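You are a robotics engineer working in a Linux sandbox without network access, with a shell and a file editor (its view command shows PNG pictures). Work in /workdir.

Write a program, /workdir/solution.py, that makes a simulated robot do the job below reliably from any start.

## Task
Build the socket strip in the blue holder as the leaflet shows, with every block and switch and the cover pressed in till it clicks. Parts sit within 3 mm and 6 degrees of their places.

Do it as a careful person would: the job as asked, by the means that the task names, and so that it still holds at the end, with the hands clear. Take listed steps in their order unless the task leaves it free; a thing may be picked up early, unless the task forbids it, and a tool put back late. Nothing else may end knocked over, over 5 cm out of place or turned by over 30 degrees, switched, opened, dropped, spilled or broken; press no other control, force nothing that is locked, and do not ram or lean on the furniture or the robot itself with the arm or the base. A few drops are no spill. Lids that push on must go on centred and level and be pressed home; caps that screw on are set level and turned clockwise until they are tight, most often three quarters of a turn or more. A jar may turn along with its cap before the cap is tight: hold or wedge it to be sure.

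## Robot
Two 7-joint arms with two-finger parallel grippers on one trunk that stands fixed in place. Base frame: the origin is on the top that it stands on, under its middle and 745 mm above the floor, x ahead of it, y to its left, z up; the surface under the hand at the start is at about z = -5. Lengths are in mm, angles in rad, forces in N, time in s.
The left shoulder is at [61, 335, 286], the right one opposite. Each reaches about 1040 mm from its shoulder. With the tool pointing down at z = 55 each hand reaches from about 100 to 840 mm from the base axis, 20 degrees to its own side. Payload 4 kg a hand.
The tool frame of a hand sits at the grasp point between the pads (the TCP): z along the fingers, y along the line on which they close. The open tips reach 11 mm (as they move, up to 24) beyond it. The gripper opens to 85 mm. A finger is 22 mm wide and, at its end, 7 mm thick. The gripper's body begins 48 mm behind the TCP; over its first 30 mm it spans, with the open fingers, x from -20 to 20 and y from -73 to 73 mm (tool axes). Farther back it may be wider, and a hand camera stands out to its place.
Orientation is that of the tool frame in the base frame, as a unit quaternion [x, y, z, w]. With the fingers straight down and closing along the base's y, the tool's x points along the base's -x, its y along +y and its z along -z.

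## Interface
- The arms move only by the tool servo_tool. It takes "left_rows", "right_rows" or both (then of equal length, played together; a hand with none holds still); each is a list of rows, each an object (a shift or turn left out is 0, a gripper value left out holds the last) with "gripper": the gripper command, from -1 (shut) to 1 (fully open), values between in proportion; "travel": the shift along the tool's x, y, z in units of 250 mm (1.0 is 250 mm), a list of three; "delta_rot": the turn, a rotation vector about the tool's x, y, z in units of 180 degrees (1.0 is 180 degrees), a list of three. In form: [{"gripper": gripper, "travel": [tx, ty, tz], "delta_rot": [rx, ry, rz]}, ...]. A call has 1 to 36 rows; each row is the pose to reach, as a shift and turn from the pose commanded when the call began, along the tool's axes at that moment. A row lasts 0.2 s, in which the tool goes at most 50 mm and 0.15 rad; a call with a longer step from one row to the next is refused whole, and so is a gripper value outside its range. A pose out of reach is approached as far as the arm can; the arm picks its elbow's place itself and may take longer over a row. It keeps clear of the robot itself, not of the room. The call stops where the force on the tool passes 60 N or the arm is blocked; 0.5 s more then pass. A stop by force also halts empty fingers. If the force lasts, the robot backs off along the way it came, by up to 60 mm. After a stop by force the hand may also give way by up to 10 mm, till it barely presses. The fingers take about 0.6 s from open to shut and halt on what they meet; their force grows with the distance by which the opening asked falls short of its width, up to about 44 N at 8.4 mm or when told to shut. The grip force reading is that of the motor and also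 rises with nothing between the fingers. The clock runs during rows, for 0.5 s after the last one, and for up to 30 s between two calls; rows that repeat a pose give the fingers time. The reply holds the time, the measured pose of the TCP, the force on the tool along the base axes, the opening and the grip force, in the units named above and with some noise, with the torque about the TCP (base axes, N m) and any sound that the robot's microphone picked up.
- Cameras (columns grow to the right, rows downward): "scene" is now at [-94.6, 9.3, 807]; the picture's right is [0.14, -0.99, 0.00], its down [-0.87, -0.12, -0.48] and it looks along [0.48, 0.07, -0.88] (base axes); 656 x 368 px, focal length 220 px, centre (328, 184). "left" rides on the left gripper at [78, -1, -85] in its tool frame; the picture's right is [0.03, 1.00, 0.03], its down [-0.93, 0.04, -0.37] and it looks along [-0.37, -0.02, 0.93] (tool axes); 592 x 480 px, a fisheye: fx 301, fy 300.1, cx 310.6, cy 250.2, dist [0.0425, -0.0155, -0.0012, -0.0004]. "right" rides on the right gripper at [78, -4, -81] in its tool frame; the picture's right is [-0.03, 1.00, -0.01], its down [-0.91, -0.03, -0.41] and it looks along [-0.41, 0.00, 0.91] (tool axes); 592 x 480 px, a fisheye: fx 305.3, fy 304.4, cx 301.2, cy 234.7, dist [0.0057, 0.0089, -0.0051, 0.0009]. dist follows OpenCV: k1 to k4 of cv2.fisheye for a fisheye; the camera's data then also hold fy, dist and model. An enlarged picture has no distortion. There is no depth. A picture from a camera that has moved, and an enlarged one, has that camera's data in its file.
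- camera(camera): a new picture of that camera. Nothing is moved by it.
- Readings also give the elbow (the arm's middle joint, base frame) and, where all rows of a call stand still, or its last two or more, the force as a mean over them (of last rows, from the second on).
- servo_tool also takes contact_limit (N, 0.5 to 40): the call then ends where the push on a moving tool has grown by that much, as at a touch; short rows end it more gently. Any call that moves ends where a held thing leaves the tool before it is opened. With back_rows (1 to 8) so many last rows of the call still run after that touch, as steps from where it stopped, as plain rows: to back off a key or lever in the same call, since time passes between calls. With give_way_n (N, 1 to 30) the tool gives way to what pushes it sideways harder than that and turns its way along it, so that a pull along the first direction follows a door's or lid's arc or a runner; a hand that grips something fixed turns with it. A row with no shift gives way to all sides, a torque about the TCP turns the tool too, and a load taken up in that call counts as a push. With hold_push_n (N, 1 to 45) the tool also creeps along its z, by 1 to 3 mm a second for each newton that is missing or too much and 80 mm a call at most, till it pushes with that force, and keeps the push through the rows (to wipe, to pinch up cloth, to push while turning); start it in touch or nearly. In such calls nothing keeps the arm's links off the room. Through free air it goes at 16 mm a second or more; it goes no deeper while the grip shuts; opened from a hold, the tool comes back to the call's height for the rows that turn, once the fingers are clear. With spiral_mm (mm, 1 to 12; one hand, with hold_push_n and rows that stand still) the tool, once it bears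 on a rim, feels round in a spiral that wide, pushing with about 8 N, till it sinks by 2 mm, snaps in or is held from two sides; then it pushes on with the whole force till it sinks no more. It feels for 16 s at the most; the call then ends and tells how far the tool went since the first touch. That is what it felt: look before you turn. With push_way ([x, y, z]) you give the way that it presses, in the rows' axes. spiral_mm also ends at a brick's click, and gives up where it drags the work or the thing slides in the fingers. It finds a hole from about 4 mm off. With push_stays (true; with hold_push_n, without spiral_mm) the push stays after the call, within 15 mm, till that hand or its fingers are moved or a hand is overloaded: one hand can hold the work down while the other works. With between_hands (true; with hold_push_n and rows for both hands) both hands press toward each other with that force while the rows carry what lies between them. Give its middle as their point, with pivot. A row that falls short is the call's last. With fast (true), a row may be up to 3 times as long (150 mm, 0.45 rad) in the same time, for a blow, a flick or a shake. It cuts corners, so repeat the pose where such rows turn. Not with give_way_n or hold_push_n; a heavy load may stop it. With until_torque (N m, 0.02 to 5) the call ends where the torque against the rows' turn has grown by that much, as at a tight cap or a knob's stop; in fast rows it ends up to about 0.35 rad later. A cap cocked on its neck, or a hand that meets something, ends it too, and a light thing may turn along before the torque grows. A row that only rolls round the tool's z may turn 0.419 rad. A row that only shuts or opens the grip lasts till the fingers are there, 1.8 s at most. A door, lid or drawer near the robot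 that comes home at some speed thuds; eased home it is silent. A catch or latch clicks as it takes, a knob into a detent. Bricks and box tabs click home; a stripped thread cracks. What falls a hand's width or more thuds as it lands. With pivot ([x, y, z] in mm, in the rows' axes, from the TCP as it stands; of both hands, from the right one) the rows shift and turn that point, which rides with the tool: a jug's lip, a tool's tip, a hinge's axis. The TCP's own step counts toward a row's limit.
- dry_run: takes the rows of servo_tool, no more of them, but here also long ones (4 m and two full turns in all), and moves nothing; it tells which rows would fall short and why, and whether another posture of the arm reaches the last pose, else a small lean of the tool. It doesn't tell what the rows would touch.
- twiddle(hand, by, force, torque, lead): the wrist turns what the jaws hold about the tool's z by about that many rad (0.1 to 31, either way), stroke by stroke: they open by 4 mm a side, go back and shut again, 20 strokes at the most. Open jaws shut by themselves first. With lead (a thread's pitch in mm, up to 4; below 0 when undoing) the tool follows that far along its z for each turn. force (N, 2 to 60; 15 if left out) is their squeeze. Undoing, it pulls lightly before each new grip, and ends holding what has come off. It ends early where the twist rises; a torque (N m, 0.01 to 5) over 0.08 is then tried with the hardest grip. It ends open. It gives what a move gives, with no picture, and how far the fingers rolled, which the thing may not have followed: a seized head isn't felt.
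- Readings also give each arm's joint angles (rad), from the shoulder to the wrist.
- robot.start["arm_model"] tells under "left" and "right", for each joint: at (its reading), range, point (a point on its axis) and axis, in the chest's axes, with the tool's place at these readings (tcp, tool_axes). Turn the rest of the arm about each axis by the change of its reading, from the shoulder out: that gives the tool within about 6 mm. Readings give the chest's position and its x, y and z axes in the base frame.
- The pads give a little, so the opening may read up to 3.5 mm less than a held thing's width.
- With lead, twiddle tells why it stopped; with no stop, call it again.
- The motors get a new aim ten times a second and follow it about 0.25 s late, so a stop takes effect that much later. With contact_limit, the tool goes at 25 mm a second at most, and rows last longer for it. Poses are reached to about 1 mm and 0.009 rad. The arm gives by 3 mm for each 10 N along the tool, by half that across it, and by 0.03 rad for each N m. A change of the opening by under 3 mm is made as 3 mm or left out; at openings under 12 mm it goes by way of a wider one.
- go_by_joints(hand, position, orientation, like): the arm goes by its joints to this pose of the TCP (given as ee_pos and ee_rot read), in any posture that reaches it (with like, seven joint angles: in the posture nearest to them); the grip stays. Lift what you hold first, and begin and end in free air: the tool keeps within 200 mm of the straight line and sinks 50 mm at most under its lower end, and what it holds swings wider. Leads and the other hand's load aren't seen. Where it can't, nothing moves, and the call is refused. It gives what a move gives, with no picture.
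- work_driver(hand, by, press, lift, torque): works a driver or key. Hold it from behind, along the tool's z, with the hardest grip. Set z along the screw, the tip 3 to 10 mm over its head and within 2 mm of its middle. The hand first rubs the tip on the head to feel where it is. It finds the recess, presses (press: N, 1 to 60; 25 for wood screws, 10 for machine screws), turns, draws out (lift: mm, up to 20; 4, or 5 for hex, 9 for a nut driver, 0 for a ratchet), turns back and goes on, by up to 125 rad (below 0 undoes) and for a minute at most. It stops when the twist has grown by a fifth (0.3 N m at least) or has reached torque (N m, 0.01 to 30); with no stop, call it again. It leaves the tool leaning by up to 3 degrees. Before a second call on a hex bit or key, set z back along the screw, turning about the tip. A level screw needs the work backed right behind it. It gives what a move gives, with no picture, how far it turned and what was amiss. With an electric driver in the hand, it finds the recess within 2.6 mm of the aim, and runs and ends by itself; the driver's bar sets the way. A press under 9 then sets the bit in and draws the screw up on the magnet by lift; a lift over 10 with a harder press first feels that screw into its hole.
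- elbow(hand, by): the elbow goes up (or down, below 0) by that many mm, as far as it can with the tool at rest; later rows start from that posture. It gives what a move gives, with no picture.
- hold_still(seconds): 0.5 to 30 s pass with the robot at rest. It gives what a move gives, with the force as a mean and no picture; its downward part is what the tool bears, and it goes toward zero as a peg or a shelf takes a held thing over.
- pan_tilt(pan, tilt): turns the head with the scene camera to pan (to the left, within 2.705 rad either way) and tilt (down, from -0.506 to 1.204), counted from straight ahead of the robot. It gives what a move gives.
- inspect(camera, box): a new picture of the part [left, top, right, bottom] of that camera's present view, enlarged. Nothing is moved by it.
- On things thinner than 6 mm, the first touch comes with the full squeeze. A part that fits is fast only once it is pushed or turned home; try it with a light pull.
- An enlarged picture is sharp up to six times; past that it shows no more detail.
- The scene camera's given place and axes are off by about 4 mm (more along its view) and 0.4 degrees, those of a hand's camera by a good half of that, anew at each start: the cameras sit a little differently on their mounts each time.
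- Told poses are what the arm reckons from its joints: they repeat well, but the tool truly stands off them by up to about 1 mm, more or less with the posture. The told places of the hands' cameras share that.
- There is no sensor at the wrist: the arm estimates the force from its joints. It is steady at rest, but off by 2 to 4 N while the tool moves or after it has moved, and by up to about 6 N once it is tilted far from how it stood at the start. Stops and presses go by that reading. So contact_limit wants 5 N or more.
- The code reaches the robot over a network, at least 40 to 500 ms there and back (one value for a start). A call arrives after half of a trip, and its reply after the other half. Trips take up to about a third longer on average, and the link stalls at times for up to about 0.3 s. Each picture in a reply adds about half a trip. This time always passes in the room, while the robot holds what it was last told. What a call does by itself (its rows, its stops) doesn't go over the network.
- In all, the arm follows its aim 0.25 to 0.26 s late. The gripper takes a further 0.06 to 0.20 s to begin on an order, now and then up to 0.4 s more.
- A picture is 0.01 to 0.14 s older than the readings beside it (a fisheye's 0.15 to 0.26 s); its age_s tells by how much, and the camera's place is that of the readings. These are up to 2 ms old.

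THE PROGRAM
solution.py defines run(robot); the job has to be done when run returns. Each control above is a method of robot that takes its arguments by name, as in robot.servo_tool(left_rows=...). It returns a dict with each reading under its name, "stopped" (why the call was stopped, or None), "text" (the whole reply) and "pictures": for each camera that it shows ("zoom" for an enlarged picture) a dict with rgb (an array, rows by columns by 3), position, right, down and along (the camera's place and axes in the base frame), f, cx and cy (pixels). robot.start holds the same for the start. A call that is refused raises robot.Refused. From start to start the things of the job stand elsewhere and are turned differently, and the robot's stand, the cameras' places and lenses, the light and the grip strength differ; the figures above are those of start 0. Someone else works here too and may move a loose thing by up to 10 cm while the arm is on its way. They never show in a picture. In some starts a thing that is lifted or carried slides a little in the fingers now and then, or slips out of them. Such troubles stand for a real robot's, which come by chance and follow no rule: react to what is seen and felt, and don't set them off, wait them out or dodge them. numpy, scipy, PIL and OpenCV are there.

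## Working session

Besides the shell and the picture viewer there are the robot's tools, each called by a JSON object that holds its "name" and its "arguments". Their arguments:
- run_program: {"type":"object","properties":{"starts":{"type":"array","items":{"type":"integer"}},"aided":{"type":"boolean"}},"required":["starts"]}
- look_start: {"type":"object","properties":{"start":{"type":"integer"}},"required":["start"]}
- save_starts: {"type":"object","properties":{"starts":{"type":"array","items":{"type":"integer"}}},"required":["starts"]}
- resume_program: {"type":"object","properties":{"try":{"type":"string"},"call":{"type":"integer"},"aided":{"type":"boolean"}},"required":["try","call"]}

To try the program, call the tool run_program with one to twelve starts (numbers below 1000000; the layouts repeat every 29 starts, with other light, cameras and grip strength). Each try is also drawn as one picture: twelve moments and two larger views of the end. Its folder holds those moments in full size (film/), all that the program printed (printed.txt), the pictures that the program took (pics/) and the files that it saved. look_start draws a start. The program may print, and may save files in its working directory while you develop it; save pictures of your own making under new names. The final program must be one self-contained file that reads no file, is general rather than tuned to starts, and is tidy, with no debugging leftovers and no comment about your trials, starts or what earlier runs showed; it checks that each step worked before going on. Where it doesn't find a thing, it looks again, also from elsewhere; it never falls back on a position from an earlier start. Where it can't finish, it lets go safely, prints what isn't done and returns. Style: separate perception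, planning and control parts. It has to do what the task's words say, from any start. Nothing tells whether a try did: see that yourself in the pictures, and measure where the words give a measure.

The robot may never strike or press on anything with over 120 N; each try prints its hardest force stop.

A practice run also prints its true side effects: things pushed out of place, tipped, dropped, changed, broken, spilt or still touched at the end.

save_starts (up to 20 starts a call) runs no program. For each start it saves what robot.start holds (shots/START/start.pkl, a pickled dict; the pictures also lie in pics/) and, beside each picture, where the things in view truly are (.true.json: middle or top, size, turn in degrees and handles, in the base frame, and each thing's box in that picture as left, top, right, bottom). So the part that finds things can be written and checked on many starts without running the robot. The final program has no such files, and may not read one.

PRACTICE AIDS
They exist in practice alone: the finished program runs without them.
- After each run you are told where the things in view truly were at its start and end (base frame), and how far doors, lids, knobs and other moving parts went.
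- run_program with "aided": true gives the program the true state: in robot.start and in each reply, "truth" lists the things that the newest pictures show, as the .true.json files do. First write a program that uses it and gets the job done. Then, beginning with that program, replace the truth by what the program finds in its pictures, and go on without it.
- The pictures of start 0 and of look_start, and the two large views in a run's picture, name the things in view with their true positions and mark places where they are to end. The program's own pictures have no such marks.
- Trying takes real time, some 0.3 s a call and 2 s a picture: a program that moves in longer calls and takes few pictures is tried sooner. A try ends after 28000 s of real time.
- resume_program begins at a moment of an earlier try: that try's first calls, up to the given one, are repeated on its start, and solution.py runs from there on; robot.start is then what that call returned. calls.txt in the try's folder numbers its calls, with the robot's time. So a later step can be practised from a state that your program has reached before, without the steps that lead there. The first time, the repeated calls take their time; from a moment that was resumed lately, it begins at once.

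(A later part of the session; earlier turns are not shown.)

```bash
cd /workdir && cat src/40_bench.py src/50_space.py
```

```text
# ======================================================================
# Perception: what is where on the bench
# ======================================================================

BUILD_ORDER = ("rail", "mains", "fuse", "breaker", "lamp", "outlet", "switch", "charger", "cover")


class Thing:
    """Something on the bench; its pose is None while it is not known where it is.

    A part of the strip also has a seat, its pose in the base's frame, which it first enters and then is pressed into."""

    def __init__(self, kind, shape, colour=None):
        self.kind, self.shape, self.colour = kind, shape, colour
        self.pose = self.seat = None
        self.examined = self.entered = self.seated = False

    def __str__(self):
        return f"{self.colour} {self.kind}" if self.colour else self.kind

    def solids(self):
        return [box.placed(self.pose) for box in self.shape.solids] if self.pose else []

    def hides_its_top(self):
        """Whether this is a lying block of which it is not yet known which end is the top."""
        return not self.examined and self.pose.R[2, 2] < 0.7

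    def overlaps(self, other, pose):
        """Whether another thing in that pose would take the same room as this one."""
        points = other.shape.body.grown(-4).placed(pose).surface(8)
        return any(box.distance(points).min() < 0 for box in self.solids())


class Bench:
    """The table with the kit and whatever else stands on it."""

    def __init__(self):
        self.scale, self.table_z, self.clutter = 1.0, NOMINAL_TABLE_Z, Clutter()
        self.base, self.rack = Thing("base", base_shape()), Thing("rack", rack_shape())
        self.leaflet, self.cover = Thing("leaflet", leaflet_shape()), Thing("cover", cover_shape())
        self.rails = [Thing("rail", rail_shape()) for _ in range(2)]
        self.blocks = [Thing(kind, block_shape(kind, None)) for kind in POCKETS if kind != "switch"]
        self.blocks += [Thing("switch", block_shape("switch", colour), colour) for colour in SWITCH_COLOURS]
        self.parts = [*self.rails, *self.blocks, self.cover]
        self.kit = [self.base, self.rack, *self.parts]
        self.order, self.in_doubt, self.touched = [], True, False

    def known(self):
        return [thing for thing in self.kit if thing.pose]

    def solids(self, but=()):
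        return [box for thing in (self.leaflet, *self.kit) if thing not in but for box in thing.solids()]

    def assembly(self):
        """The shape of the base with what has been built into it."""
        return assembly_shape([(self.base.shape, Pose())] + [(part.shape, part.seat) for part in self.parts if part.seated])

    def rescale(self, scale):
        self.scale = scale
        for thing in self.kit:
            thing.shape = thing.shape.at_scale(scale)

    def assign_seats(self, colours):
        """Gives each part its seat and its turn, with the switches in this order."""
        free, colours = list(self.parts), iter(colours)
        seats = [("rail", (0, y, FLOOR_Z + RAIL_HALF[2])) for y in (-SLOT_Y, SLOT_Y)]
        seats += [(kind, (x, 0, FLOOR_Z + BLOCK_TOP)) for kind, x in zip(POCKETS, pocket_middles())]
        seats += [("cover", (0, 0, LIP_Z + COVER_HALF[2]))]
        for kind, place in sorted(seats, key=lambda seat: BUILD_ORDER.index(seat[0])):
            name = f"{next(colours)} switch" if kind == "switch" else kind
            part = free.pop([str(part) for part in free].index(name))
            part.seat = Pose(np.multiply(place, self.scale))
            self.order.append(part)

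    def take_stock(self, views):
        """Finds everything in the views of a survey; tells whether the fixtures are known."""
        if len(views) < 4 or not (self.base.pose or self.find_fixtures(views)):
            return False
        for view in views:
            view.block(self.leaflet.solids())
        self.find_parts(views)
        if not any(part.entered for part in self.parts):
            self.adjust(views, [thing for thing in self.known() if thing not in self.rails], (4, 3, 2, 1.5, 1))
        self.find_rails(views)
        columns = [box for side in SIDES for box in Chain(side).column]
        self.clutter.map(views, [*self.solids(), *MAST, *columns], self.table_z)
        self.in_doubt = False
        return True

    def find_fixtures(self, views):
        """Finds the base, the rack and the leaflet, and with them the kit's scale; tells whether it did."""
        score, base, scale = rough_base(views)
        self.rescale(scale)
        fits = [(score, base), find_flat(views, self.rack.shape, self.table_z + self.rack.shape.half[2]),
                find_leaflet(views, base, self.table_z)]
        if min(score for score, _ in fits) > LEAST_LIKENESS:
            self.base.pose, self.rack.pose, self.leaflet.pose = (pose for _, pose in fits)
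            self.adjust(views, [self.base, self.rack], (8, 6, 4, 3, 2, 1.5))
        return self.base.pose is not None

    def adjust(self, views, things, reaches):
        """Fits the things, the kit's scale, the table's height and the tilt of each camera all together."""
        pairs = [(view, k) for view in views for k, thing in enumerate(things)
                 if len(thing.shape.edges_in(view, thing.pose)) > 20]
        spread = [0 if self.touched else 8, 0.03] + [0.005, 0.005, 0.001] * 2
        spread += [value for thing in things for value in (8, 8, 8 / thing.shape.half.max())]

        def error(view, x):
            return np.r_[0, 0, 0, x[2:5] if view.side == "left" else x[5:8]]

        def posed(k, x):
            (*shift, yaw), pose = x[8:].reshape(-1, 3)[k], things[k].pose
            return pose.turned(EZ * yaw).moved([*shift, x[0] + x[1] * (pose.p[2] - self.table_z)])

        def model(i, x):
            view, k = pairs[i]
            return things[k].shape.edges_in(view, posed(k, x)), posed(k, x)

        def place(i, x, points):
            view, k = pairs[i]
            return as_seen(view.tool, error(view, x), posed(k, x)(points * (1 + x[1])))

        x, _ = fit_edges([view for view, _ in pairs], model, place, spread, reaches)
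        for view in views:
            view.camera = view.tool.nudged(error(view, x)) @ view.tool.inverse() @ view.camera
        for k, thing in enumerate(things):
            thing.pose = posed(k, x)
        self.table_z += x[0]
        self.rescale(self.scale * (1 + x[1]))

    def level(self, rise):
        """Corrects all heights by what a touch has shown."""
        self.table_z, self.touched = self.table_z + rise, True
        for thing in self.known():
            thing.pose = thing.pose.raised(rise)

    def find_parts(self, views):
        """Checks that the loose parts are where they were, and searches for the others."""
        for part in (*self.blocks, self.cover):
            if part.pose and not part.entered:
                score, pose = best_fit(views, part.shape, [part.pose], (4, 3, 2, 1.5))
                part.pose = pose if score > LEAST_LIKENESS + 0.1 and pose.gap(part.pose)[0] < 5 else None
        places = table_places(4, self.table_z)
        islands, sightings = island_map(views, places), []
        lost = [part for part in self.blocks if not part.pose]
        for part in {str(part): part for part in lost}.values():
            fits = block_sightings(views, part.shape, part.colour or KEY_PAINTS[part.kind], places, islands)
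            sightings += [(*fit, twin) for fit in fits for twin in lost if str(twin) == str(part)]
        if not self.cover.pose:
            sightings.append((*find_flat(views, self.cover.shape, self.table_z + self.cover.shape.half[2]), self.cover))
        for score, pose, part in sorted(sightings, key=lambda sighting: -sighting[0]):
            if score > LEAST_LIKENESS and not part.pose and not any(other.overlaps(part, pose) for other in self.kit):
                part.pose, part.examined = pose, False

    def find_rails(self, views):
        for rail, y in zip(self.rails, (RACK_SLOT_Y, -RACK_SLOT_Y)):
            if not rail.entered:
                slot = self.rack.pose @ Pose(np.array([0, y, RACK_RAIL_Z]) * self.scale)
                score, pose = best_fit(views, rail.shape, [slot], (1,))
                log('rail',score,pose.p-slot.p)  #dbg
                rail.pose = slot if score > LEAST_LIKENESS else None

    def confirm(self, part, views):
        """Refines the pose of a part from close views; tells whether it is still there."""
        views, pose = [view.behind(self.solids(but=[part])) for view in views], part.pose
        keep('confirm', views, (str(part), pose, self.scale, part.entered, self.rack.pose))  #dbg
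        if part in self.blocks:
            pose = sort_out_faces(views, part.shape, pose, 0.2 if part.examined else 0.0)
            top = part.shape.marks[part.shape.marks.points[:, 2] > 3]
            part.examined |= mark_evidence(views, part.shape, pose, top) > 0.2
        else:
            pose = fit_level(views, part.shape, pose, CLOSE_REACHES[2 * (part in self.rails):])[0]
        score = outline_match(views, part.shape, pose)
        log('confirm', part, len(views), score, pose.p - part.pose.p, np.degrees(pose.gap(part.pose)[1]), part.examined, 'at', pose.p)  #dbg
        part.pose = pose if score > LEAST_LIKENESS else None
        return bool(part.pose)

    def confirm_base(self, views, blockers):
        """Refines the pose of the base from close views; tells whether they show it."""
        views, shape = [view.behind(blockers) for view in views], self.assembly()
        keep('base', views, (shape, self.base.pose))  #dbg
        pose, share = fit_pose(views, shape, self.base.pose, (2, 2, 0, 0, 0, 0.003), CLOSE_REACHES[1:])
        log('base', len(views), share, pose.p - self.base.pose.p, np.degrees(heading(pose.R[:, 0])), 'at', pose.p)  #dbg
        if share > 0.25:
            self.base.pose = pose
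        return share > 0.25


def read_leaflet(view, leaflet):
    """The order of the switches' colours in the leaflet's view from above, or None if it is unclear."""
    channels = np.array([list(PAINTS).index(colour) for colour in SWITCH_COLOURS])
    shifts, patch = grid((-4, 0, 4), range(-12, 13), [0]).reshape(-1, 3), grid((-2, 0, 2), (-1, 1), [0]).reshape(-1, 3)
    points = leaflet(shifts[:, None, None] + np.array(LEAFLET_SWITCH_SPOTS)[:, None] + patch)
    shares = np.array([view.read(view.paints, channel, points).mean(-1) for channel in channels])
    scores = {order: shares[order, :, range(4)].mean(0).max() for order in permutations(range(4))}
    best, second = sorted(scores, key=scores.get, reverse=True)[:2]
    log('leaflet',best,scores[best],scores[second])  #dbg
    return [SWITCH_COLOURS[k] for k in best] if scores[best] > max(0.5, scores[second] + 0.15) else None


# ======================================================================
# Planning: free space and ways through it
# ======================================================================

CARRY_HEIGHT = 95.0
SIGHT_LINE = unit((-0.25, 0, 1))


class Space:
    """The room that one arm has among solids, clutter and its own stand."""

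    def __init__(self, chain, solids, clutter, table_z):
        self.chain, self.clutter, self.table_z = chain, clutter, table_z
        self.origins = np.array([box.pose.p for box in solids])[:, None]
        self.axes = np.array([box.pose.R for box in solids])
        self.halves = np.array([box.half for box in solids])[:, None]
        self.radii = np.array([box.radius for box in solids])[:, None]

    def to_solids(self, points, which=slice(None)):
        d = np.abs((points - self.origins[which]) @ self.axes[which]) - self.halves[which]
        return np.linalg.norm(np.maximum(d, 0), axis=-1) + np.minimum(d.max(-1), 0) - self.radii[which]

    def gaps(self, points, which=slice(None)):
        return np.minimum(self.to_solids(points, which).min(0, initial=np.inf), self.clutter.distance(points))

    def room(self, balls):
        """The least gap between these balls and anything else; gaps over 30 mm are not told apart."""
        points, radii = balls[:, :3], balls[:, 3]
        middle = points.mean(0, keepdims=True)
        near = self.to_solids(middle)[:, 0] < (np.linalg.norm(points - middle, axis=1) + radii).max() + 30
        return min((self.gaps(points, near) - radii).min(), 30.0)

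    def clearance(self, q, opening, load=None):
        """The least gap round the hand, the forearm and a load (points in the tool's frame)."""
        elbow, wrist, tool = self.chain.links(q)
        hand = hand_balls(round(opening))
        if load is not None:
            hand = np.concatenate([as_balls(load, 0), hand])
        hand = np.column_stack([tool(hand[:, :3]), hand[:, 3]])
        if (hand[:, 2] - hand[:, 3]).min() < self.table_z + 1.5:
            return -1.0
        arm = as_balls(np.concatenate([np.linspace(wrist, elbow, 6), [(elbow + self.chain.shoulder) / 2]]), 55)
        own = min((box.distance(hand[:, :3]) - hand[:, 3]).min() for box in self.chain.stand(q))
        slim = hand[:, 3] < 10
        return min(own, self.room(hand[slim]), self.room(np.concatenate([hand[~slim], arm])))

    def descent(self, tool, bend, opening, least):
        """The least clearance on the way straight down to a tool pose; -1 if under least or out of reach."""
        rise = lifted(tool, self.table_z).p[2] - tool.p[2]
        postures = [self.chain.posture(tool.raised(rise * share), bend) for share in (0, 1, 0.3, 0.65, -0.15)]
        if any(q is None for q in postures) or np.abs(postures[0] - postures[1]).max() > 0.9:
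            return -1.0
        gaps = []
        for q in postures[:-1]:
            gaps.append(self.clearance(q, opening))
            if gaps[-1] < least:
                return -1.0
        return min(gaps)

    def way(self, start, goal, opening, load=None):
        """Postures that lead from start to goal with the joints turning evenly in between, or None."""
        a, b = (self.chain.tool(q)(FINGERTIPS) for q in (start, goal))
        aside = unit(np.cross(EZ, b - a + 1e-3))
        least = min(8.0, *(self.clearance(q, opening, load) - 1 for q in (start, goal)))
        for rise, bulge, count in product((0, 60, 150, 260), (0, 90, -90, 200, -200), (1, 2, 4, 7)):
            if count == 1 and (rise or bulge):
                continue
            shares = (1 - np.cos(np.linspace(0, np.pi, count + 1))) / 2 if rise else np.linspace(0, 1, count + 1)
            stops = [self.chain.with_tips_at(start + (goal - start) * share,
                                             a + (b - a) * share + EZ * rise + aside * bulge * np.sin(np.pi * share))
                     for share in shares[1:-1]] + [goal]
            postures = [q for here, there in zip([start] + stops, stops)
                        for q in np.linspace(here, there, int(np.abs(there - here) @ JOINT_LEVERS / 25) + 2)[1:]]
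            heights = [self.chain.tool(q)(FINGERTIPS)[2] for q in postures]
            if min(a[2], b[2]) - 15 < min(heights) and max(heights) < max(a[2], b[2]) + rise + 30 and all(
                    self.clearance(q, opening, load) > least for q in postures[::5] + postures):
                return stops
        return None


def lifted(tool, table_z):
    """A tool pose raised to the height at which things are carried."""
    return tool.raised(max(0.0, table_z + CARRY_HEIGHT - tool(FINGERTIPS)[2]))


def sights_round(direction, bearings, elevations, distances):
    """Offsets of an eye round a direction, with angles in degrees."""
    return [turn(EZ * (heading(direction) + bearing)) @ turn(-EY * elevation) @ EX * distance
            for bearing, elevation, distance in product(np.radians(bearings), np.radians(elevations), distances)]


def viewpoint(mount, eye, target, yaw=0.0):
    """The tool pose from which the hand's camera looks from eye at target, past the fingers."""
    upright = turn(EZ * yaw) @ FINGERS_DOWN
    R = swing(upright @ SIGHT_LINE, unit(np.subtract(target, eye))) @ upright
    return Pose(eye - R @ mount.p, R)
```

```bash
cd /workdir && cat src/55_plan.py
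```

```text
# ======================================================================
# Planning: grasps and carries
# ======================================================================

BACK_WALL = Box.between((730, -2000, -100), (900, 2000, 1500))
FINGER_MARGIN, LEAST_ENTRY = 5.0, 3.3
PRESS_LEANS = (0, 7, -7, 14, -14, 20, -20, 27, -27)
ENTRY_DEPTHS = {"rail": 10.0, "cover": 8.0}
CARRY_COST, CHANGE_OF_HANDS_COST, AVERSION = 30.0, 12.0, 20.0
MOST_STATES = 600

# Where the camera stands for a survey, where it looks and how the hand is turned; an idle arm waits at its last.
SURVEY_HEIGHT = 430.0
STATIONS = {"right": [((330, -60), (350, -110), 70), ((220, -130), (180, -70), -70),
                      ((320, -380), (330, -300), -70), ((300, -600), (280, -420), 0)],
            "left": [((340, 130), (370, 130), -70), ((220, 130), (190, 80), 70), ((330, 400), (350, 380), 70),
                     ((340, 400), (290, 420), -60), ((240, 620), (240, 480), 0)]}


class Grasp:
    """A way for one hand to hold a part; hold is the tool's pose in the part's frame."""

    def __init__(self, side, hold, width, cost=0.0):
        self.side, self.hold, self.width, self.cost = side, hold, width, cost
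        self.opening = max(width + 2 * FINGER_MARGIN, 13.0)


class Visit:
    """A hand coming down to a part's pose with a grasp, from the posture q above it."""

    def __init__(self, grasp, pose, q, into_seat=False):
        self.grasp, self.pose, self.q, self.into_seat = grasp, pose, q, into_seat

    def room(self, space, tool, least):
        """The clearance of the hand, open and shut, on its way down to a tool pose; -1 if under least."""
        gap = space.descent(tool, np.sign(self.q[5]), self.grasp.opening, least)
        return gap if gap < 0 else min(gap, space.descent(tool, np.sign(self.q[5]), self.grasp.width, least))


def grasps_of(shape):
    """Grasps across each axis of a box-like part, from all round, that leave room for the table."""
    corners = np.concatenate([box.corners() for box in shape.solids])
    middle, half = (corners.max(0) + corners.min(0)) / 2, shape.half
    angles = np.radians(np.add.outer((0, 90, 180, 270), (0, 10, 20, 27, 40, 50, 63, 70, 80)).ravel())
    for axis, sign, angle, depth, offset in product(range(3), (1, -1), angles, (12.0, 6.5), shape.offsets()):
        closing, width = np.eye(3)[axis] * sign, np.ptp(corners[:, axis])
        approach = turn(np.eye(3)[axis] * angle)[:, axis - 1]
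        corner = PAD_HALF_WIDTH * np.sqrt(np.maximum(1 - approach ** 2, 0))
        depths = np.minimum(depth - 0.5 * corner * (depth < 10), 2 * half - 2.3 - corner)
        tips = np.where((np.abs(approach) > 0.4) & (half < 40), np.sign(approach) * (depths - half), offset * EX)
        tips[axis] = middle[axis]
        if width < FULL_OPENING - 2 * FINGER_MARGIN:
            hold = Pose(tips - approach * tip_reach(width), np.array([np.cross(closing, approach), closing, approach]).T)
            cost = (1, 0, 10)[axis] + 5 * (depth < 10) + (offset / 12) ** 2
            yield from (Grasp(side, hold, width, cost) for side in SIDES)


def lean_of(tool):
    """The angle in degrees between the fingers and straight down."""
    return np.degrees(np.arccos(np.clip(-tool.R[2, 2], -1, 1)))


def effort(start, goal):
    return 2.0 * np.abs(goal - start).max() + np.abs(goal - start) @ JOINT_LEVERS / 600


def entry_height(part, scale):
    """How far above its seat a part is when its foot is level with the rim of the base."""
    return RIM_Z * scale + part.shape.half[2] - part.seat.p[2]


class Planner:
    """Chooses hands, grasps and postures from the arms' present postures and what is on the bench."""

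    def __init__(self, bench, arms):
        self.bench, self.arms = bench, arms
        self.waiting = {side: self.station(side, *STATIONS[side][-1]) for side in SIDES}
        self.shunned = []

    def station(self, side, eye, target, yaw):
        arm = self.arms[side]
        return arm.chain.posture(viewpoint(arm.mount, np.array([*eye, SURVEY_HEIGHT]), (*target, 0), np.radians(yaw)), 1)

    def other(self, side):
        return self.arms[SIDES[side == "left"]]

    def is_waiting(self, arm):
        return arm.tool.gap(arm.chain.tool(self.waiting[arm.side]))[0] < 10

    def space(self, side, but=(), other_q=None):
        """The room for one arm, with the other one waiting unless its posture is given."""
        other = self.other(side)
        solids = other.chain.solids(self.waiting[other.side] if other_q is None else other_q)
        solids += [box.grown((2, 2, 0)) for part in self.bench.blocks if part.seated and part not in but
                   for box in part.solids()]
        return Space(self.arms[side].chain, [*solids, *MAST, BACK_WALL, *self.bench.solids(but)],
                     self.bench.clutter, self.bench.table_z)

    def postures(self, side, tool, after=None):
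        """The postures that reach a tool pose, each with the cost of getting there now or after a visit."""
        if after and after.grasp.side == side:
            start, cost = after.q, 0.0
        else:
            start, cost = self.arms[side].q, CHANGE_OF_HANDS_COST * bool(after or not self.is_waiting(self.other(side)))
        found = (self.arms[side].chain.posture(tool, bend) for bend in (1, -1))
        return [(cost + effort(start, q) + self.aversion(side, q), q) for q in found if q is not None and abs(q[5]) > 0.25]

    def shun(self, side, q):
        """Makes a posture dearer, so that another try goes about it in another way."""
        self.shunned.append((side, q))

    def aversion(self, side, q):
        return sum(AVERSION for whose, bad in self.shunned if whose == side and np.abs(q - bad).max() < 0.12)

    def rests(self, part, space):
        """Poses in which a block can be set down on a free spot, near its way to the base."""
        if part not in self.bench.blocks:
            return []
        spots, goal = self.bench.clutter.spots, (self.bench.base.pose @ part.seat).p
        room = np.minimum(space.gaps(spots + 8 * EZ), space.gaps(spots + 60 * EZ))
        detour = np.linalg.norm(spots - part.pose.p, axis=1) + np.linalg.norm(spots - goal, axis=1)
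        merit, chosen = np.minimum(room, 80) - 0.06 * detour, []
        for spot in spots[room > 38][np.argsort(-merit[room > 38])]:
            if len(chosen) < 10 and all(np.linalg.norm(spot - other) > 90 for other in chosen):
                chosen.append(spot)
        faces = [Pose(R=self.bench.base.pose.R @ turn(axis * QUARTER)) for axis in (0 * EX, EX, -EX, EY, -EY)]
        return [rest for face in faces for spot in chosen
                for rest in yaws(45, rest=face.moved(spot).raised(np.abs(face.R[2]) @ part.shape.half))]

    def hazard(self, space, part, visit):
        """The cost of a visit's lack of room; infinite if the hand does not fit."""
        tool, least = visit.pose @ visit.grasp.hold, 1.5
        if visit.into_seat:
            tool, least = tool.raised(entry_height(part, self.bench.scale) - LEAST_ENTRY), 0.7
        gap = visit.room(space, tool, least)
        return np.inf if gap < least else max(0.0, 7 - gap) * (0.5 if visit.into_seat else 2)

    def visits(self, grasp, pose, after, into_seat=False):
        """The visits that a grasp allows to a pose, each with its cost."""
        _, slant, down = pose.R[2] @ grasp.hold.R
        if abs(slant) < 0.3 and down < (-0.85 if into_seat else -0.4):
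            tool = lifted(pose @ grasp.hold, self.bench.table_z)
            cost = (lean_of(tool) / 10) ** 2 * (5 if into_seat else 0.2 if down < -0.6 else 0.8)
            for travel, q in self.postures(grasp.side, tool, after):
                yield cost + (CARRY_COST + grasp.cost) / 2 + travel, Visit(grasp, pose, q, into_seat)

    def route(self, part):
        """The cheapest chain of visits, taking and leaving by turns, that brings a part into its seat."""
        spaces = {side: self.space(side, [part]) for side in SIDES}
        grasps, rests = list(grasps_of(part.shape)), self.rests(part, spaces["left"])
        seats, last_costs = yaws(180, rest=self.bench.base.pose @ part.seat)[part.kind == "cover":], {}
        for grasp, seat in product(grasps, seats):
            for cost, visit in self.visits(grasp, seat, None, True):
                cost += self.hazard(spaces[grasp.side], part, visit)
                if cost < last_costs.get(grasp, np.inf):
                    last_costs[grasp] = cost

        def next_visits(chain):
            last = chain[-1] if chain else None
            if len(chain) % 2:
                options = [(last.grasp, pose) for pose in rests + seats * (last.grasp in last_costs)]
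            else:
                options = [(grasp, last.pose if last else part.pose) for grasp in grasps]
            return [step for grasp, pose in options for step in self.visits(grasp, pose, last, pose in seats)]

        def still_to_pay(chain):
            last = chain[-1]
            if last.into_seat or len(chain) % 2 and last.grasp in last_costs:
                return 0.0 if last.into_seat else last_costs[last.grasp]
            if len(chain) % 2:
                carries = 1 + np.searchsorted((66, 156), lean_of(last.grasp.hold))
            else:
                carries = 1.5 - round(last.pose.R[2, 2])
            return min(last_costs.values()) + 1.7 * CARRY_COST * carries

        order, done = count(), set()
        queue = [(0.0, next(order), 0.0, [], True)]
        while last_costs and queue and len(done) < MOST_STATES:
            _, _, cost, chain, checked = heappop(queue)
            state = chain and (chain[-1].grasp if len(chain) % 2 else chain[-1].pose) or None
            if state in done:
                continue
            if not checked:
                steps = [(self.hazard(spaces[chain[-1].grasp.side], part, chain[-1]), chain)]
            elif chain and chain[-1].into_seat:
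                log('route',part,cost,len(done),[(v.grasp.side[0],round(lean_of(v.pose@v.grasp.hold)),round(v.grasp.width),int(v.grasp.cost),*v.pose.p[:2].round().astype(int).tolist()) for v in chain])  #dbg
                return chain
            else:
                done.add(state)
                steps = [(extra, chain + [visit]) for extra, visit in next_visits(chain)]
            for extra, longer in steps:
                if extra < np.inf:
                    heappush(queue, (cost + extra + still_to_pay(longer), next(order), cost + extra, longer, not checked))
        return None

    def lowest(self, grasp, tool, heights):
        """The first of some heights over a tool pose at which the fingers have room to let go, or None."""
        space = self.space(grasp.side)
        fingers = np.concatenate([box.surface(3) for opening in (grasp.width, grasp.opening)
                                  for box in finger_boxes(opening)[:4]])
        for height in heights:
            points = tool.raised(height)(fingers)
            if space.room(as_balls(points, 0)) > -1 and points[:, 2].min() > self.bench.table_z:
                return height
        return None

    def aside(self, visit):
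        """A tool pose beside that of a visit, from which the camera sees past what the hand holds."""
        space = self.space(visit.grasp.side)
        tool = space.chain.tool(visit.q)
        poses = [tool.moved(tool.R[:, 1] * shift) for shift in (60, -60, 45, -45, 30, -30)]
        return next((pose for pose in poses if space.descent(pose, np.sign(visit.q[5]), FULL_OPENING, 8) > 0), tool)

    def press(self, thing, pose):
        """The visit that presses on a thing with the fingertips, or None; on wide things they straddle the pockets.

        An arm that reaches far gives too much for a firm press."""
        spaces, options = {side: self.space(side, self.bench.kit) for side in SIDES}, []
        top = max(box.corners()[:, 2].max() for box in thing.shape.solids)
        width = 40 * self.bench.scale if thing in (self.bench.base, self.bench.cover) else 0.0
        for side, rest, lean, offset in product(SIDES, yaws(180 if width else 90), PRESS_LEANS, thing.shape.offsets()):
            R = rest.R @ turn(EY * np.radians(lean)) @ FINGERS_DOWN
            lowest = EZ * tip_reach(width) - EX * PAD_HALF_WIDTH * np.sign(lean and R[2, 0])
            grasp = Grasp(side, Pose(EX * offset + EZ * top - R @ lowest, R), width)
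            reach = np.linalg.norm((pose.p - self.arms[side].chain.shoulder)[:2])
            strain = (lean / 10) ** 2 * 8 + (offset / 6) ** 2 + max(0.0, reach - 420) / 4
            options += [(cost + strain, Visit(grasp, pose, q))
                        for cost, q in self.postures(side, lifted(pose @ grasp.hold, self.bench.table_z))]
        for _, visit in sorted(options, key=lambda option: option[0]):
            if spaces[visit.grasp.side].descent(pose @ visit.grasp.hold, np.sign(visit.q[5]), width, 2.0) > 0:
                log('press', visit.grasp.side, lean_of(visit.grasp.hold), visit.grasp.hold(FINGERTIPS))  #dbg
                return visit
        return None

    def outlook(self, point, sights):
        """Side and posture from which a camera sees a point from one of some offsets, or None."""
        options = []
        for side, sight, yaw in product(SIDES, sights, np.radians(range(0, 360, 45))):
            tool = viewpoint(self.arms[side].mount, point + sight, point, yaw)
            options += [(cost + lean_of(tool) / 20, side, q, sight) for cost, q in self.postures(side, tool)]
        for _, side, q, sight in sorted(options, key=lambda option: option[0]):
            space, ray = self.space(side), point + np.linspace(50 * unit(sight), sight, 30)
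            stand = min(box.distance(ray).min() for box in self.arms[side].chain.stand(q))
            if min(stand, space.gaps(ray).min()) > 15 and space.clearance(q, FULL_OPENING) > 20:
                return side, q
        return None
```

```bash
cd /workdir && cat src/30_vision.py src/35_search.py src/38_clutter.py
```

```text
# ======================================================================
# Perception: pictures and edge fitting
# ======================================================================

DIRECTIONS = 8
CLOSE_REACHES = (5, 3.5, 2.5, 1.5, 1, 0.6)


class Lens:
    """A camera (x right, y down, z along) with the optics of a picture."""

    def __init__(self, picture, camera):
        self.camera = camera
        self.f = np.array([picture["f"], picture.get("fy", picture["f"])], float)
        self.centre = np.array([picture["cx"], picture["cy"]], float) - 0.5
        self.dist = picture.get("dist") if picture.get("model") == "fisheye" else None
        self.size = np.array(np.shape(picture["rgb"])[1::-1])

    @staticmethod
    def told_pose(picture):
        u, _, vt = np.linalg.svd(np.array([picture[k] for k in ("right", "down", "along")]).T)
        return Pose(picture["position"], u @ vt)

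    def project(self, points):
        local = self.camera.local(points)
        if self.dist is None:
            return local[..., :2] / np.maximum(local[..., 2:], 1.0) * self.f + self.centre
        radius = np.linalg.norm(local[..., :2], axis=-1, keepdims=True) + 1e-9
        angle = np.arctan2(radius, local[..., 2:])
        bent = angle * (1 + sum(k * np.minimum(angle, 1.3) ** (2 * i + 2) for i, k in enumerate(self.dist)))
        return local[..., :2] / radius * bent * self.f + self.centre

    def within(self, pixels, border):
        return ((pixels >= border) & (pixels <= self.size - 1 - border)).all(-1)

    def density(self, point):
        """Pixels to a millimetre at this point."""
        return self.f[0] / max(self.camera.local(point)[2], 1.0)


class View(Lens):
    """An undistorted picture from a hand's camera, with the depths at which known boxes block it."""

    def __init__(self, picture, side, tool, mount):
        super().__init__(picture, tool @ mount)
        self.side, self.tool = side, tool
        self.rgb = np.asarray(picture["rgb"], np.uint8)
        self.depths = np.full(self.size[::-1] // 2 + 1, np.inf, np.float32)
        self.softened = {}

    def block(self, boxes):
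        for box in boxes:
            corners = box.corners()
            if self.camera.local(corners)[:, 2].max() < 1:
                continue
            cells = np.clip(self.project(corners) / 2, 0, self.size // 2).astype(int)
            (left, top), (right, bottom) = cells.min(0), cells.max(0) + 1
            rays = (grid(range(left, right), range(top, bottom), [0.5])[:, :, 0] * 2 - [*self.centre, 0]) / [*self.f, 1]
            patch = self.depths[top:bottom, left:right]
            np.minimum(patch, box.entry(self.camera.p, rays @ self.camera.R.T).T, out=patch)
        return self

    def behind(self, boxes):
        """A copy of the view that is also blocked by these boxes."""
        view = copy(self)
        view.depths = self.depths.copy()
        return view.block(boxes)

    def shows(self, points, border=2):
        pixels, depths = self.project(points), (points - self.camera.p) @ self.camera.R[:, 2]
        u, v = np.moveaxis(np.clip(pixels / 2 + 0.5, 0, self.size // 2).astype(int), -1, 0)
        return self.within(pixels, border) & (depths < self.depths[v, u])

    def sample(self, pixels):
        """The colours at a two-dimensional array of pixels."""
        return np.float32(cv2.remap(self.rgb, np.float32(pixels), None, cv2.INTER_LINEAR, borderMode=cv2.BORDER_REPLICATE))

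    def tones(self):
        """Hue, saturation and brightness, with the table's grey nearby taken as neutral and as brightness 1."""
        rgb = cv2.GaussianBlur(np.float32(self.rgb), (0, 0), 0.7) + 1
        few = rgb[::4, ::4]
        lit, grey = few.max(-1) > 0.3 * np.percentile(few, 90), np.ones(3)
        for tolerance in (0.25, 0.12, 0.1):
            tint = 1 - (few / grey).min(-1) / (few / grey).max(-1)
            neutral = lit & (tint <= max(tolerance, np.percentile(tint[lit], 10)))
            grey = np.median(few[neutral], 0)
        level, light = (few / grey).mean(-1), 1.0
        for tolerance in (0.45, 0.25):
            weight = 1.0 * (neutral & (np.abs(np.log(level / light)) < tolerance))
            light = (cv2.GaussianBlur(level * weight, (0, 0), 12) + 0.02) / (cv2.GaussianBlur(weight, (0, 0), 12) + 0.02)
        balanced = rgb / grey / cv2.resize(light, self.size)[..., None]
        return cv2.split(cv2.cvtColor(balanced.astype(np.float32), cv2.COLOR_RGB2HSV))

    @cached_property
    def bare(self):
        """A stack of one map that is 255 where the bare table shows."""
        _, saturation, brightness = self.tones()
        fine, coarse = (cv2.GaussianBlur(brightness, (0, 0), sigma) for sigma in (1, 3))
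        plain = (cv2.GaussianBlur(saturation, (0, 0), 1) < 0.15) & (fine > 0.5) & (fine < 1.35)
        plain &= np.abs(fine - coarse) < 0.05
        return cv2.morphologyEx(plain * np.uint8(255), cv2.MORPH_OPEN, disc(3))[None]

    def expanse(self):
        """Like bare, but only its largest patch, which leaves out the blank faces of large things."""
        unblocked = cv2.resize(np.isinf(self.depths).astype(np.uint8), self.size)
        labels = cv2.connectedComponents(self.bare[0] * unblocked)[1]
        return (labels == np.bincount(labels.ravel(), minlength=2)[1:].argmax() + 1)[None] * np.uint8(255)

    @cached_property
    def paints(self):
        """For each paint a map of how much each pixel looks like it, from 0 to 255."""
        hue, saturation, brightness = self.tones()
        maps = []
        for middle, tolerance, dull, vivid, dark, light in PAINTS.values():
            excess = [(np.abs((hue - middle + 180) % 360 - 180) - tolerance) / 10,
                      (dull - saturation) / (0.6 * dull + 0.01), (saturation - vivid) / 0.12,
                      (dark - brightness) / 0.3, (brightness - light) / 0.3]
            maps.append(np.uint8(255 * np.prod([np.clip(1 - e, 0, 1) for e in excess], 0)))
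        return np.array(maps)

    def slopes(self):
        """For each direction a map of how clearly an edge faces that way, from 0 to 255."""
        smooth = cv2.GaussianBlur(np.log(np.float32(self.rgb) + 40), (0, 0), 1.0)
        dx, dy = (cv2.Sobel(smooth, -1, *order, scale=0.125) for order in ((1, 0), (0, 1)))
        xx, xy, yy = (dx * dx).sum(-1), (dx * dy).sum(-1), (dy * dy).sum(-1)
        for angle in np.float32(np.arange(DIRECTIONS) * np.pi / DIRECTIONS):
            across = xx * np.cos(angle) ** 2 + xy * np.sin(2 * angle) + yy * np.sin(angle) ** 2
            yield np.uint8(255 * (across / (xx + yy + 0.01 ** 2)) ** 4)

    def evidence(self, slack):
        """Paint and edge maps in one stack of half the size, softened so that they forgive a miss by slack pixels."""
        slack = max(1, int(round(slack)))
        if slack not in self.softened:
            maps = [*self.paints, *(cv2.dilate(slope, disc((slack + 1) // 2)) for slope in self.slopes())]
            self.softened = {slack: np.array([cv2.resize(cv2.GaussianBlur(m, (0, 0), 0.5 * slack), self.size // 2)
                                              for m in maps])}
        return self.softened[slack]

    def read(self, maps, channels, points):
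        size = np.array(maps.shape[:0:-1])
        cells = np.clip((self.project(points) + 0.5) * (size / self.size), 0, size - 1).astype(int)
        return maps[np.asarray(channels, int), cells[..., 1], cells[..., 0]] / 255

    def sweep(self, maps, channels, points, shifts):
        """What the maps hold at each of the points (rows) under each of the shifts (columns)."""
        rows, columns = maps.shape[1:]
        optics = np.vstack([np.column_stack([np.diag(self.f), self.centre + 0.5]) * columns / self.size[0], EZ])
        u, v, w = np.float32(optics @ self.camera.local(points).T)[..., None] + np.float32(
            optics @ (shifts @ self.camera.R).T)[:, None]
        cells = np.int32(np.clip(v / w, 0, rows - 1)) * columns + np.int32(np.clip(u / w, 0, columns - 1))
        return maps.take(cells + np.int32(channels)[:, None] * rows * columns) / np.float32(255)

    def trace(self, edges, pose):
        """Pixels and unit normals of a model's edges; the normals point to the brighter side."""
        pixels = self.project(pose(edges.points))
        along = unit(self.project(pose(edges.points + 0.5 * edges.tangents)) - pixels)
        normals = along[:, ::-1] * [1, -1]
        side = ((self.project(pose(edges.points + 0.5 * edges.bright)) - pixels) * normals).sum(1)
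        return pixels, normals * np.where(side < 0, -1, 1)[:, None]


def disc(radius):
    return cv2.getStructuringElement(cv2.MORPH_ELLIPSE, (2 * radius + 1,) * 2)


def match_edges(view, edges, pose, reach):
    """For each model point the sharp edge that crosses its normal within reach (mm):
    its pixel, the normal and a weight from 0 (none found) to 1."""
    pixels, normals = view.trace(edges, pose)
    span = max(2.0, reach * view.density(pose(edges.points.mean(0))))
    steps = np.arange(-int(span) - 5, int(span) + 6)
    line = pixels[:, None] + steps[None, :, None] * normals[:, None]
    sideways = (normals[:, ::-1] * [1, -1])[:, None]
    profile = sum(view.sample(line + k * sideways) for k in (-2, -1, 0, 1, 2)) / 5
    profile = np.log(profile + 40)
    slope = profile[:, 2:] - profile[:, :-2]
    sharp = slope[:, 3:-3] - (slope[:, :-6] + slope[:, 6:]) / 2
    slope = slope[:, 3:-3]
    strength = np.maximum((sharp * unit(slope)).sum(-1), 0)
    strength = np.minimum(strength, np.linalg.norm(slope, axis=-1))
    strength[edges.bright.any(1)[:, None] & (slope.sum(-1) < 0)] = 0
    before, here, after = strength[:, :-2], strength[:, 1:-1], strength[:, 2:]
    steps = steps[5:-5]
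    clear = here ** 2 / (here ** 2 + 0.06 ** 2) * ((here >= before) & (here > after))
    rows = np.arange(len(pixels))
    best = (clear * here ** 0.25 * np.exp(-0.7 * (steps / span) ** 2)).argmax(1)
    a, b, c = before[rows, best], here[rows, best], after[rows, best]
    offset = steps[best] + np.clip((a - c) / (2 * (a - 2 * b + c) - 1e-9), -0.5, 0.5)
    return pixels + offset[:, None] * normals, normals, clear[rows, best]


def fit_edges(views, model, place, spread, reaches):
    """Robust fit of a model to the edges in several views.

    model(i, x) gives the visible edges for view i with their pose, place(i, x, points) puts model
    points into the world. The parameters x have zero mean and this spread. Returns x and the share
    of the model's points that lie on an edge."""
    spread = np.maximum(np.array(spread, float), 1e-6)
    x, share = np.zeros(len(spread)), 0.0
    for reach in reaches:
        matches = []
        for i, view in enumerate(views):
            edges, pose = model(i, x)
            if len(edges):
                moved = Edges(edges.rows.copy())
                moved.points[:] = pose.local(place(i, x, edges.points))
                density = view.density(pose(edges.points.mean(0)))
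                matches.append((i, edges.points, max(0.7, 0.25 * reach * density),
                                *match_edges(view, moved, pose, reach)))
        if not matches:
            return x, 0.0

        def misses(at):
            return np.concatenate([((views[i].project(place(i, at, points)) - found) * normals).sum(1) / slack
                                   for i, points, slack, found, normals, _ in matches])

        clear = np.concatenate([match[-1] for match in matches])
        miss = misses(x)
        slopes = np.stack([(misses(x + 0.01 * step) - miss) / 0.01 for step in np.diag(spread)], 1)
        change = np.zeros(len(x))
        for loosen in (4, 2, 1, 1, 1):
            weight = clear / (1 + ((miss + slopes @ change) / loosen) ** 2) ** 2
            weighted = slopes.T * weight
            change = -np.linalg.solve(weighted @ slopes + np.eye(len(x)), weighted @ miss + x / spread)
        x = x + change * spread
        share = float(np.mean(clear * (np.abs(misses(x)) < 1.5)))
    return x, share


def fit_pose(views, shape, pose, spread, reaches):
    """Refines the pose of a shape; the spread is along and about the shape's own axes."""
    def model(i, x):
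        return shape.edges_in(views[i], pose.nudged(x)), pose.nudged(x)

    x, share = fit_edges(views, model, lambda i, x, points: pose.nudged(x)(points), spread, reaches)
    return pose.nudged(x), share


def as_seen(frame, error, points):
    """Where points seem to be to a camera on a frame that truly stands off by an error."""
    return frame(frame.nudged(error).local(points))


def camera_error(view, opening):
    """How far a hand's camera truly stands from where it is told to be, from its view of the fingers."""
    edges = pad_edges(opening)
    edges = edges[view.within(view.project(view.tool(edges.points)), 20)]
    return fit_edges([view], lambda i, x: (edges, view.tool),
                     lambda i, x, points: as_seen(view.camera, x, view.tool(points)),
                     [2.5] * 3 + [0.0045] * 3, (7, 5, 3.5, 2.5, 1.5, 0.8, 0.5))


# ======================================================================
# Perception: finding things
# ======================================================================

TABLE_LOW, TABLE_HIGH = np.array([-40, -620]), np.array([680, 780])
NOMINAL_TABLE_Z = -5.0
LEAST_LIKENESS = 0.42


def table_places(step, z, low=TABLE_LOW, high=TABLE_HIGH):
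    return grid(np.arange(low[0], high[0], step), np.arange(low[1], high[1], step), [z])[:, :, 0]


def yaws(step, span=360, rest=Pose()):
    """A pose turned about the vertical in steps of some degrees."""
    return [rest.turned(EZ * angle) for angle in np.radians(np.arange(-span / 2, span / 2, step))]


def sharpest(views, point, count):
    showing = [view for view in views if view.shows(point[None], 15 * view.density(point))[0]]
    return sorted(showing, key=lambda view: -view.density(point))[:count]


def paint_cover(views, paint, places):
    """For each place the share of a paint (given by its number) in the views that show the place."""
    seen = np.array([view.shows(places) for view in views])
    shares = np.array([view.read(view.paints, paint, places) for view in views])
    return ((shares * seen).sum(0) / (seen.sum(0) + 0.5)).astype(np.float32)


def paint_peaks(views, shape, z, count):
    """The few poses at the height z in which the paints on top of a long, flat thing fit best."""
    step, margin = 4.0, 60
    places = table_places(step, z)
    covers = {paint: np.pad(cv2.GaussianBlur(paint_cover(views, paint, places + EZ * shape.dabs[0, 2]), (0, 0), 0.6),
                            margin) for paint in set(shape.dabs[:, 6])}
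    (rows, columns), peaks = places.shape[:2], []
    for rest in yaws(2):
        corners = np.round(rest(shape.dabs[:, :3])[:, :2] / step).astype(int) + margin
        score = sum(covers[paint][i:i + rows, j:j + columns] for (i, j), paint in zip(corners, shape.dabs[:, 6]))
        for _ in range(count):
            i, j = np.unravel_index(score.argmax(), score.shape)
            peaks.append((score[i, j], rest.moved(places[i, j])))
            score[max(i - 4, 0):i + 5, max(j - 4, 0):j + 5] = 0
    chosen = []
    for _, pose in sorted(peaks, key=lambda peak: -peak[0]):
        if len(chosen) < count and all(np.greater(pose.gap(other), (16, 0.2)).any() for other in chosen):
            chosen.append(pose)
    return chosen


class Template:
    """Some edges and the dabs of a shape in each of several rests (poses over the origin)."""

    def __init__(self, shape, rests):
        edges = shape.edges[::len(shape.edges) // 120 + 1]
        self.count = len(rests)
        self.edges = Edges.join(edges.placed(rest) for rest in rests)
        self.dabs = np.concatenate([np.hstack([rest(shape.dabs[:, :3]), shape.dabs[:, 3:6] @ rest.R.T, shape.dabs[:, 6:]])
                                    for rest in rests])

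    def scores(self, views, places, slack):
        """How well each rest fits the views at each of some places that lie close together."""
        middle, sums, counts = places.mean(0), np.zeros((2, self.count, len(places))), np.zeros((2, self.count, 1))
        for view in views:
            eye, maps = view.camera.p - middle, view.evidence(slack * view.f[0] / view.camera.p[2])
            angles = np.round(heading(view.trace(self.edges, Pose(middle))[1].T) * DIRECTIONS / np.pi) % DIRECTIONS
            cues = [(self.edges.points, self.edges.facing(eye), len(PAINTS) + angles),
                    (self.dabs[:, :3], self.dabs[:, 3:6] @ unit(eye) > 0.25, self.dabs[:, 6])]
            for k, (points, facing, channels) in enumerate(cues):
                shown = facing & view.shows(points + middle, 15)
                owners = np.repeat(np.eye(self.count, dtype=np.float32), len(shown) // self.count, 1)[:, shown]
                sums[k] += owners @ view.sweep(maps, channels[shown], points[shown], places)
                counts[k] += owners.sum(1, keepdims=True)
        return (sums / (counts + [[[40]], [[2]]])).mean(0)


def rough_poses(views, shape, rests, places, slack):
    """For each patch of the places the best placement of a shape, the best first."""
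    template, found = Template(shape, rests), []
    while len(places):
        close = np.abs(places - places[0] - 30 * EX).max(1) < 36
        patch, places = places[close], places[~close]
        scores = template.scores(sharpest(views, patch.mean(0), 4), patch, slack)
        rest, place = np.unravel_index(scores.argmax(), scores.shape)
        found.append((scores.max(), rests[rest].moved(patch[place])))
    return [pose for _, pose in sorted(found, key=lambda entry: -entry[0])]


def fit_level(views, shape, pose, reaches, rise=0.0):
    """Refines the pose of a thing that rests on a level top."""
    shift, swivel = 2 * reaches[0], 2 * reaches[0] / np.linalg.norm(shape.half)

    def posed(x):
        return pose.turned(EZ * x[3]).moved(x[:3])

    x, share = fit_edges(views, lambda i, x: (shape.edges_in(views[i], posed(x)), posed(x)),
                         lambda i, x, points: posed(x)(points), (shift, shift, rise, swivel), reaches)
    return posed(x), share


def outline_match(views, shape, pose, reach=0.6):
    """From 0 to 1, how many of the edges that a shape should show in a pose are there."""
    seen = [(view, shape.edges_in(view, pose)) for view in views]
    hits = [match_edges(view, edges, pose, reach)[2] for view, edges in seen if len(edges)]
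    return np.concatenate([np.zeros(len(shape.edges) // 20), *hits]).mean()


def likeness(views, shape, pose):
    """From 0 to 1, how well both the outline and the colours in the views agree with a pose."""
    seen = [(view, shape.dabs_in(view, pose)) for view in views]
    colours = [view.read(view.paints, dabs[:, 6], pose(dabs[:, :3])) for view, dabs in seen]
    return outline_match(views, shape, pose) * (0.2 + 0.8 * np.concatenate([[0.5], *colours]).mean())


def best_fit(views, shape, poses, reaches):
    """The likeness and pose of the best among some rough poses, after each is refined."""
    fits = [(-1.0, None)]
    for pose in poses:
        chosen = sharpest(views, pose.p, 5)
        pose = fit_level(chosen, shape, pose, reaches)[0]
        fits.append((likeness(chosen, shape, pose), pose))
    return max(fits, key=lambda fit: fit[0])


def find_flat(views, shape, z, count=6):
    """Likeness and pose of a long, flat thing whose origin is at the height z."""
    return best_fit(views, shape, paint_peaks(views, shape, z, count), (8, 6, 4, 3, 2, 1.5))


def rough_base(views):
    """Likeness, pose and scale of the base in its blue holder."""
    return max(((*find_flat(views, base_shape().at_scale(scale), NOMINAL_TABLE_Z - TABLE_Z * scale, 2), scale)
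                for scale in (0.9, 0.94, 0.98, 1.02, 1.06, 1.1)), key=lambda fit: fit[0])


def find_leaflet(views, base, table_z):
    """Likeness and pose of the leaflet that stands behind the base."""
    shape, rests = leaflet_shape(), yaws(3, 72, Pose().turned(EY * (LEAFLET_LEAN - QUARTER)))
    places = table_places(9, table_z, base.p + (120, -400, 0), base.p + (450, 400, 0)).reshape(-1, 3)
    return best_fit(views, shape, rough_poses(views, shape, rests, places, 6)[:6], (12, 8, 5, 3, 2))


def block_rests(shape):
    """Every way in which a block can rest on the table at the origin, in steps of 15 degrees."""
    faces = [(Pose(), 180), (Pose().turned(EY * QUARTER), 360), (Pose().turned(EX * QUARTER), 360)]
    if shape.half[0] == shape.half[1]:
        faces.pop()
    return [rest for face, span in faces for rest in yaws(15, span, face.raised(np.abs(face.R[2]) @ shape.half))]


def bare_cover(views, places):
    """For each place on the table 1 where a view shows it bare, 0 where none does, a half where none shows it."""
    seen = np.array([view.shows(places) for view in views])
    bare = np.array([view.read(view.bare, 0, places) for view in views])
    return np.where(seen.any(0), (bare * seen).max(0), 0.5)


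def standing_free(views, shape, pose):
    """The share of the table close round a block that is bare."""
    up = np.abs(pose.R[2]) > 0.7
    ring = shape.body.grown(np.where(up, -99, 7)).placed(pose).surface(5)
    ring = ring[shape.body.placed(pose).distance(ring) > 6]
    return bare_cover(views, ring - EZ * shape.half[up]).mean()


def island_map(views, places):
    """Which of the places (4 mm apart) have something small on them, with bare table round it."""
    bare = bare_cover(views, places).astype(np.float32)
    rings = [disc(radius) - np.pad(disc(radius - 1), 1) for radius in (6, 7, 9)]
    free = np.max([cv2.filter2D(bare, -1, ring / ring.sum()) for ring in rings], 0)
    covered = np.max([(1 - view.read(view.bare, 0, places)) * view.shows(places) for view in views], 0)
    return (free > 0.6) & (cv2.blur(covered, (7, 7)) > 0.5)


def block_sightings(views, shape, paint, places, islands):
    """Likeness and pose for each of the places that may show a certain block."""
    cover = paint_cover(views, list(PAINTS).index(paint), places + EZ * 1.5 * shape.half.min())
    likely = places[islands & (cv2.dilate(cover, disc(5)) > 0.15)]
    fits = [best_fit(views, shape, [pose], (4, 3, 2, 1.5))
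            for pose in rough_poses(views, shape, block_rests(shape), likely, 3)
            if standing_free(views, shape, pose) > 0.55]
    return [(score * standing_free(views, shape, pose), pose) for score, pose in fits]


def mark_evidence(views, shape, pose, marks):
    """Above 0 if those of the marks that should be seen in this pose are there, below 0 if they are missing."""
    seen = [(view, shape.edges_in(view, pose, marks)) for view in views]
    hits = np.concatenate([[]] + [match_edges(view, edges, pose, 0.5)[2] for view, edges in seen if len(edges)])
    return (hits - 0.3).sum() / (len(hits) + 10)


def sort_out_faces(views, shape, pose, trust):
    """The pose of a block after trying every way of laying it in the place where it was seen."""
    level, fits = pose.R[:, np.abs(pose.R[2]).argmin()], []
    foot = pose.p - EZ * (np.abs(pose.R[2]) @ shape.half)
    for tip, span in ((EX * 0, 180), (EX * np.pi, 180), (EY * QUARTER, 360), (EX * QUARTER, 360)):
        face = Pose(foot).turned(tip).turned(EZ * heading(level))
        for rest in yaws(90, span, face.raised(np.abs(face.R[2]) @ shape.half)):
            fit = fit_level(views, shape, rest, CLOSE_REACHES)[0]
            fit = min(fit, fit @ Pose(R=turn(EZ * np.pi)), key=lambda twin: twin.gap(pose)[1])
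            score = likeness(views, shape, fit)
            merit = score + 0.5 * mark_evidence(views, shape, fit, shape.marks) + trust * (fit.gap(pose)[1] < 0.5)
            fits.append((merit, score, fit))
    log('faces', sorted([(round(float(m), 2), round(float(s), 2), round(np.degrees(f.gap(pose)[1]))) for m, s, f in fits])[::-1][:3])  #dbg
    return max(fits, key=lambda fit: fit[0])[2]


def fit_hold(views, shape, hold):
    """The tool's pose in the frame of a held part, which may have slid between the pads, or None."""
    across, tool, fits = np.abs(hold.R[:, 1]), views[0].tool, []
    keep('hold', views, (shape, hold))  #dbg
    guesses = [(0.3, 0, 0, 0.1)] + [(2, shift, angle, 0.02 * (shift == angle))
                                    for shift, angle in product((0, 4, -4, 8, -8), (0, 0.2, -0.2))]
    for slack, shift, angle, bonus in guesses:
        spread = [*np.maximum(slack * (1 - across), 0.2), *(0.001 + across * slack / np.linalg.norm(shape.half))]
        start = tool @ Pose(EX * shift).turned(EY * angle * BLOCK_TOP / shape.half.max(), FINGERTIPS) @ hold.inverse()
        pose = fit_pose(views, shape, start, spread, CLOSE_REACHES[-2 if slack < 1 else 2:])[0]
        fits.append((outline_match(views, shape, pose, 0.3) + bonus, pose.inverse() @ tool))
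    log('hold', [(round(float(s), 2), (h.inverse().p - hold.inverse().p).round(1).tolist(), round(float(np.degrees(rotvec_of(h.R.T @ hold.R)[1])), 1)) for s, h in [fits[0], max(fits[1:], key=lambda f: f[0])]])  #dbg
    score, hold = max(fits, key=lambda fit: fit[0])
    return hold if score > LEAST_LIKENESS else None


class Clutter:
    """The room taken by things that are not part of the kit. Till it is mapped, that is all the low air."""

    STEP, LOW, TALL = 6.0, 150.0, 275.0

    def __init__(self):
        self.gaps = self.origin = self.spots = None

    def distance(self, points):
        if self.gaps is None:
            return points[:, 2] - self.TALL
        return map_coordinates(self.gaps, (points - self.origin).T / self.STEP, order=1, cval=999.0)

    def map(self, views, known, table_z):
        """Takes as clutter what stands where the views should show either the table or a known box.

        Wide areas without table are tall things if they are pale, and else the room beyond its edge."""
        places = table_places(self.STEP, table_z, TABLE_LOW - 120, TABLE_HIGH + 60)
        heights = np.arange(0, self.TALL + 100, self.STEP)
        solid = np.tile(heights < self.TALL, (*places.shape[:2], 1))
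        witnesses, table = np.zeros(solid.shape, np.uint8), np.any([box.distance(places) < 30 for box in known], 0)
        views = [view.behind(known) for view in views]
        for view in views:
            for layer, height in zip(np.moveaxis(solid, 2, 0), heights):
                cells = places[layer] + height * EZ
                layer[layer] = ~view.shows(cells) | (view.read(view.bare, 0, cells) == 0)
            view.block(box.grown(7) for box in known)
            table |= view.shows(places) & (view.read(view.expanse(), 0, places) > 0)
        for view, (k, height) in product(views, enumerate(heights[heights < self.LOW])):
            witnesses[solid[..., k], k] += view.shows(places[solid[..., k]] + height * EZ)
        wide = cv2.morphologyEx(np.uint8(~table), cv2.MORPH_OPEN, disc(9))
        pale = cv2.blur(sum(paint_cover(views, list(PAINTS).index(paint), places) for paint in ("grey", "white")), (9, 9))
        tall = cv2.dilate(cv2.erode(wide * (pale > 0.4), disc(4)), disc(10))[..., None] > 0
        low = (witnesses > 1) & (tall | (cv2.dilate(wide, disc(3))[..., None] == 0))
        lumps, most = label(low, np.ones((3, 3, 3)), np.uint16)
        standing = lumps[:, :, 0][cv2.erode(np.uint8(low[:, :, 0] & (places[..., 0] > 0)), disc(1)) > 0]
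        self.spots = places[::3, ::3][cv2.dilate(wide, disc(12))[::3, ::3] == 0]
        self.gaps, self.origin = self.gaps_round((solid & tall) | np.isin(range(most + 1), standing)[lumps]), places[0, 0]

    def gaps_round(self, taken):
        """For each cell its distance to the nearest taken one."""
        levels, squares = np.arange(taken.shape[2], dtype=np.float32), np.full(taken.shape, 1e4, np.float32)
        for level, layer in zip(levels, np.moveaxis(taken, 2, 0)):
            across = np.minimum(cv2.distanceTransform(np.uint8(~layer), cv2.DIST_L2, cv2.DIST_MASK_PRECISE), 100)
            np.minimum(squares, across[..., None] ** 2 + (levels - level) ** 2, out=squares)
        return (np.sqrt(squares, out=squares) - 0.5) * self.STEP
```

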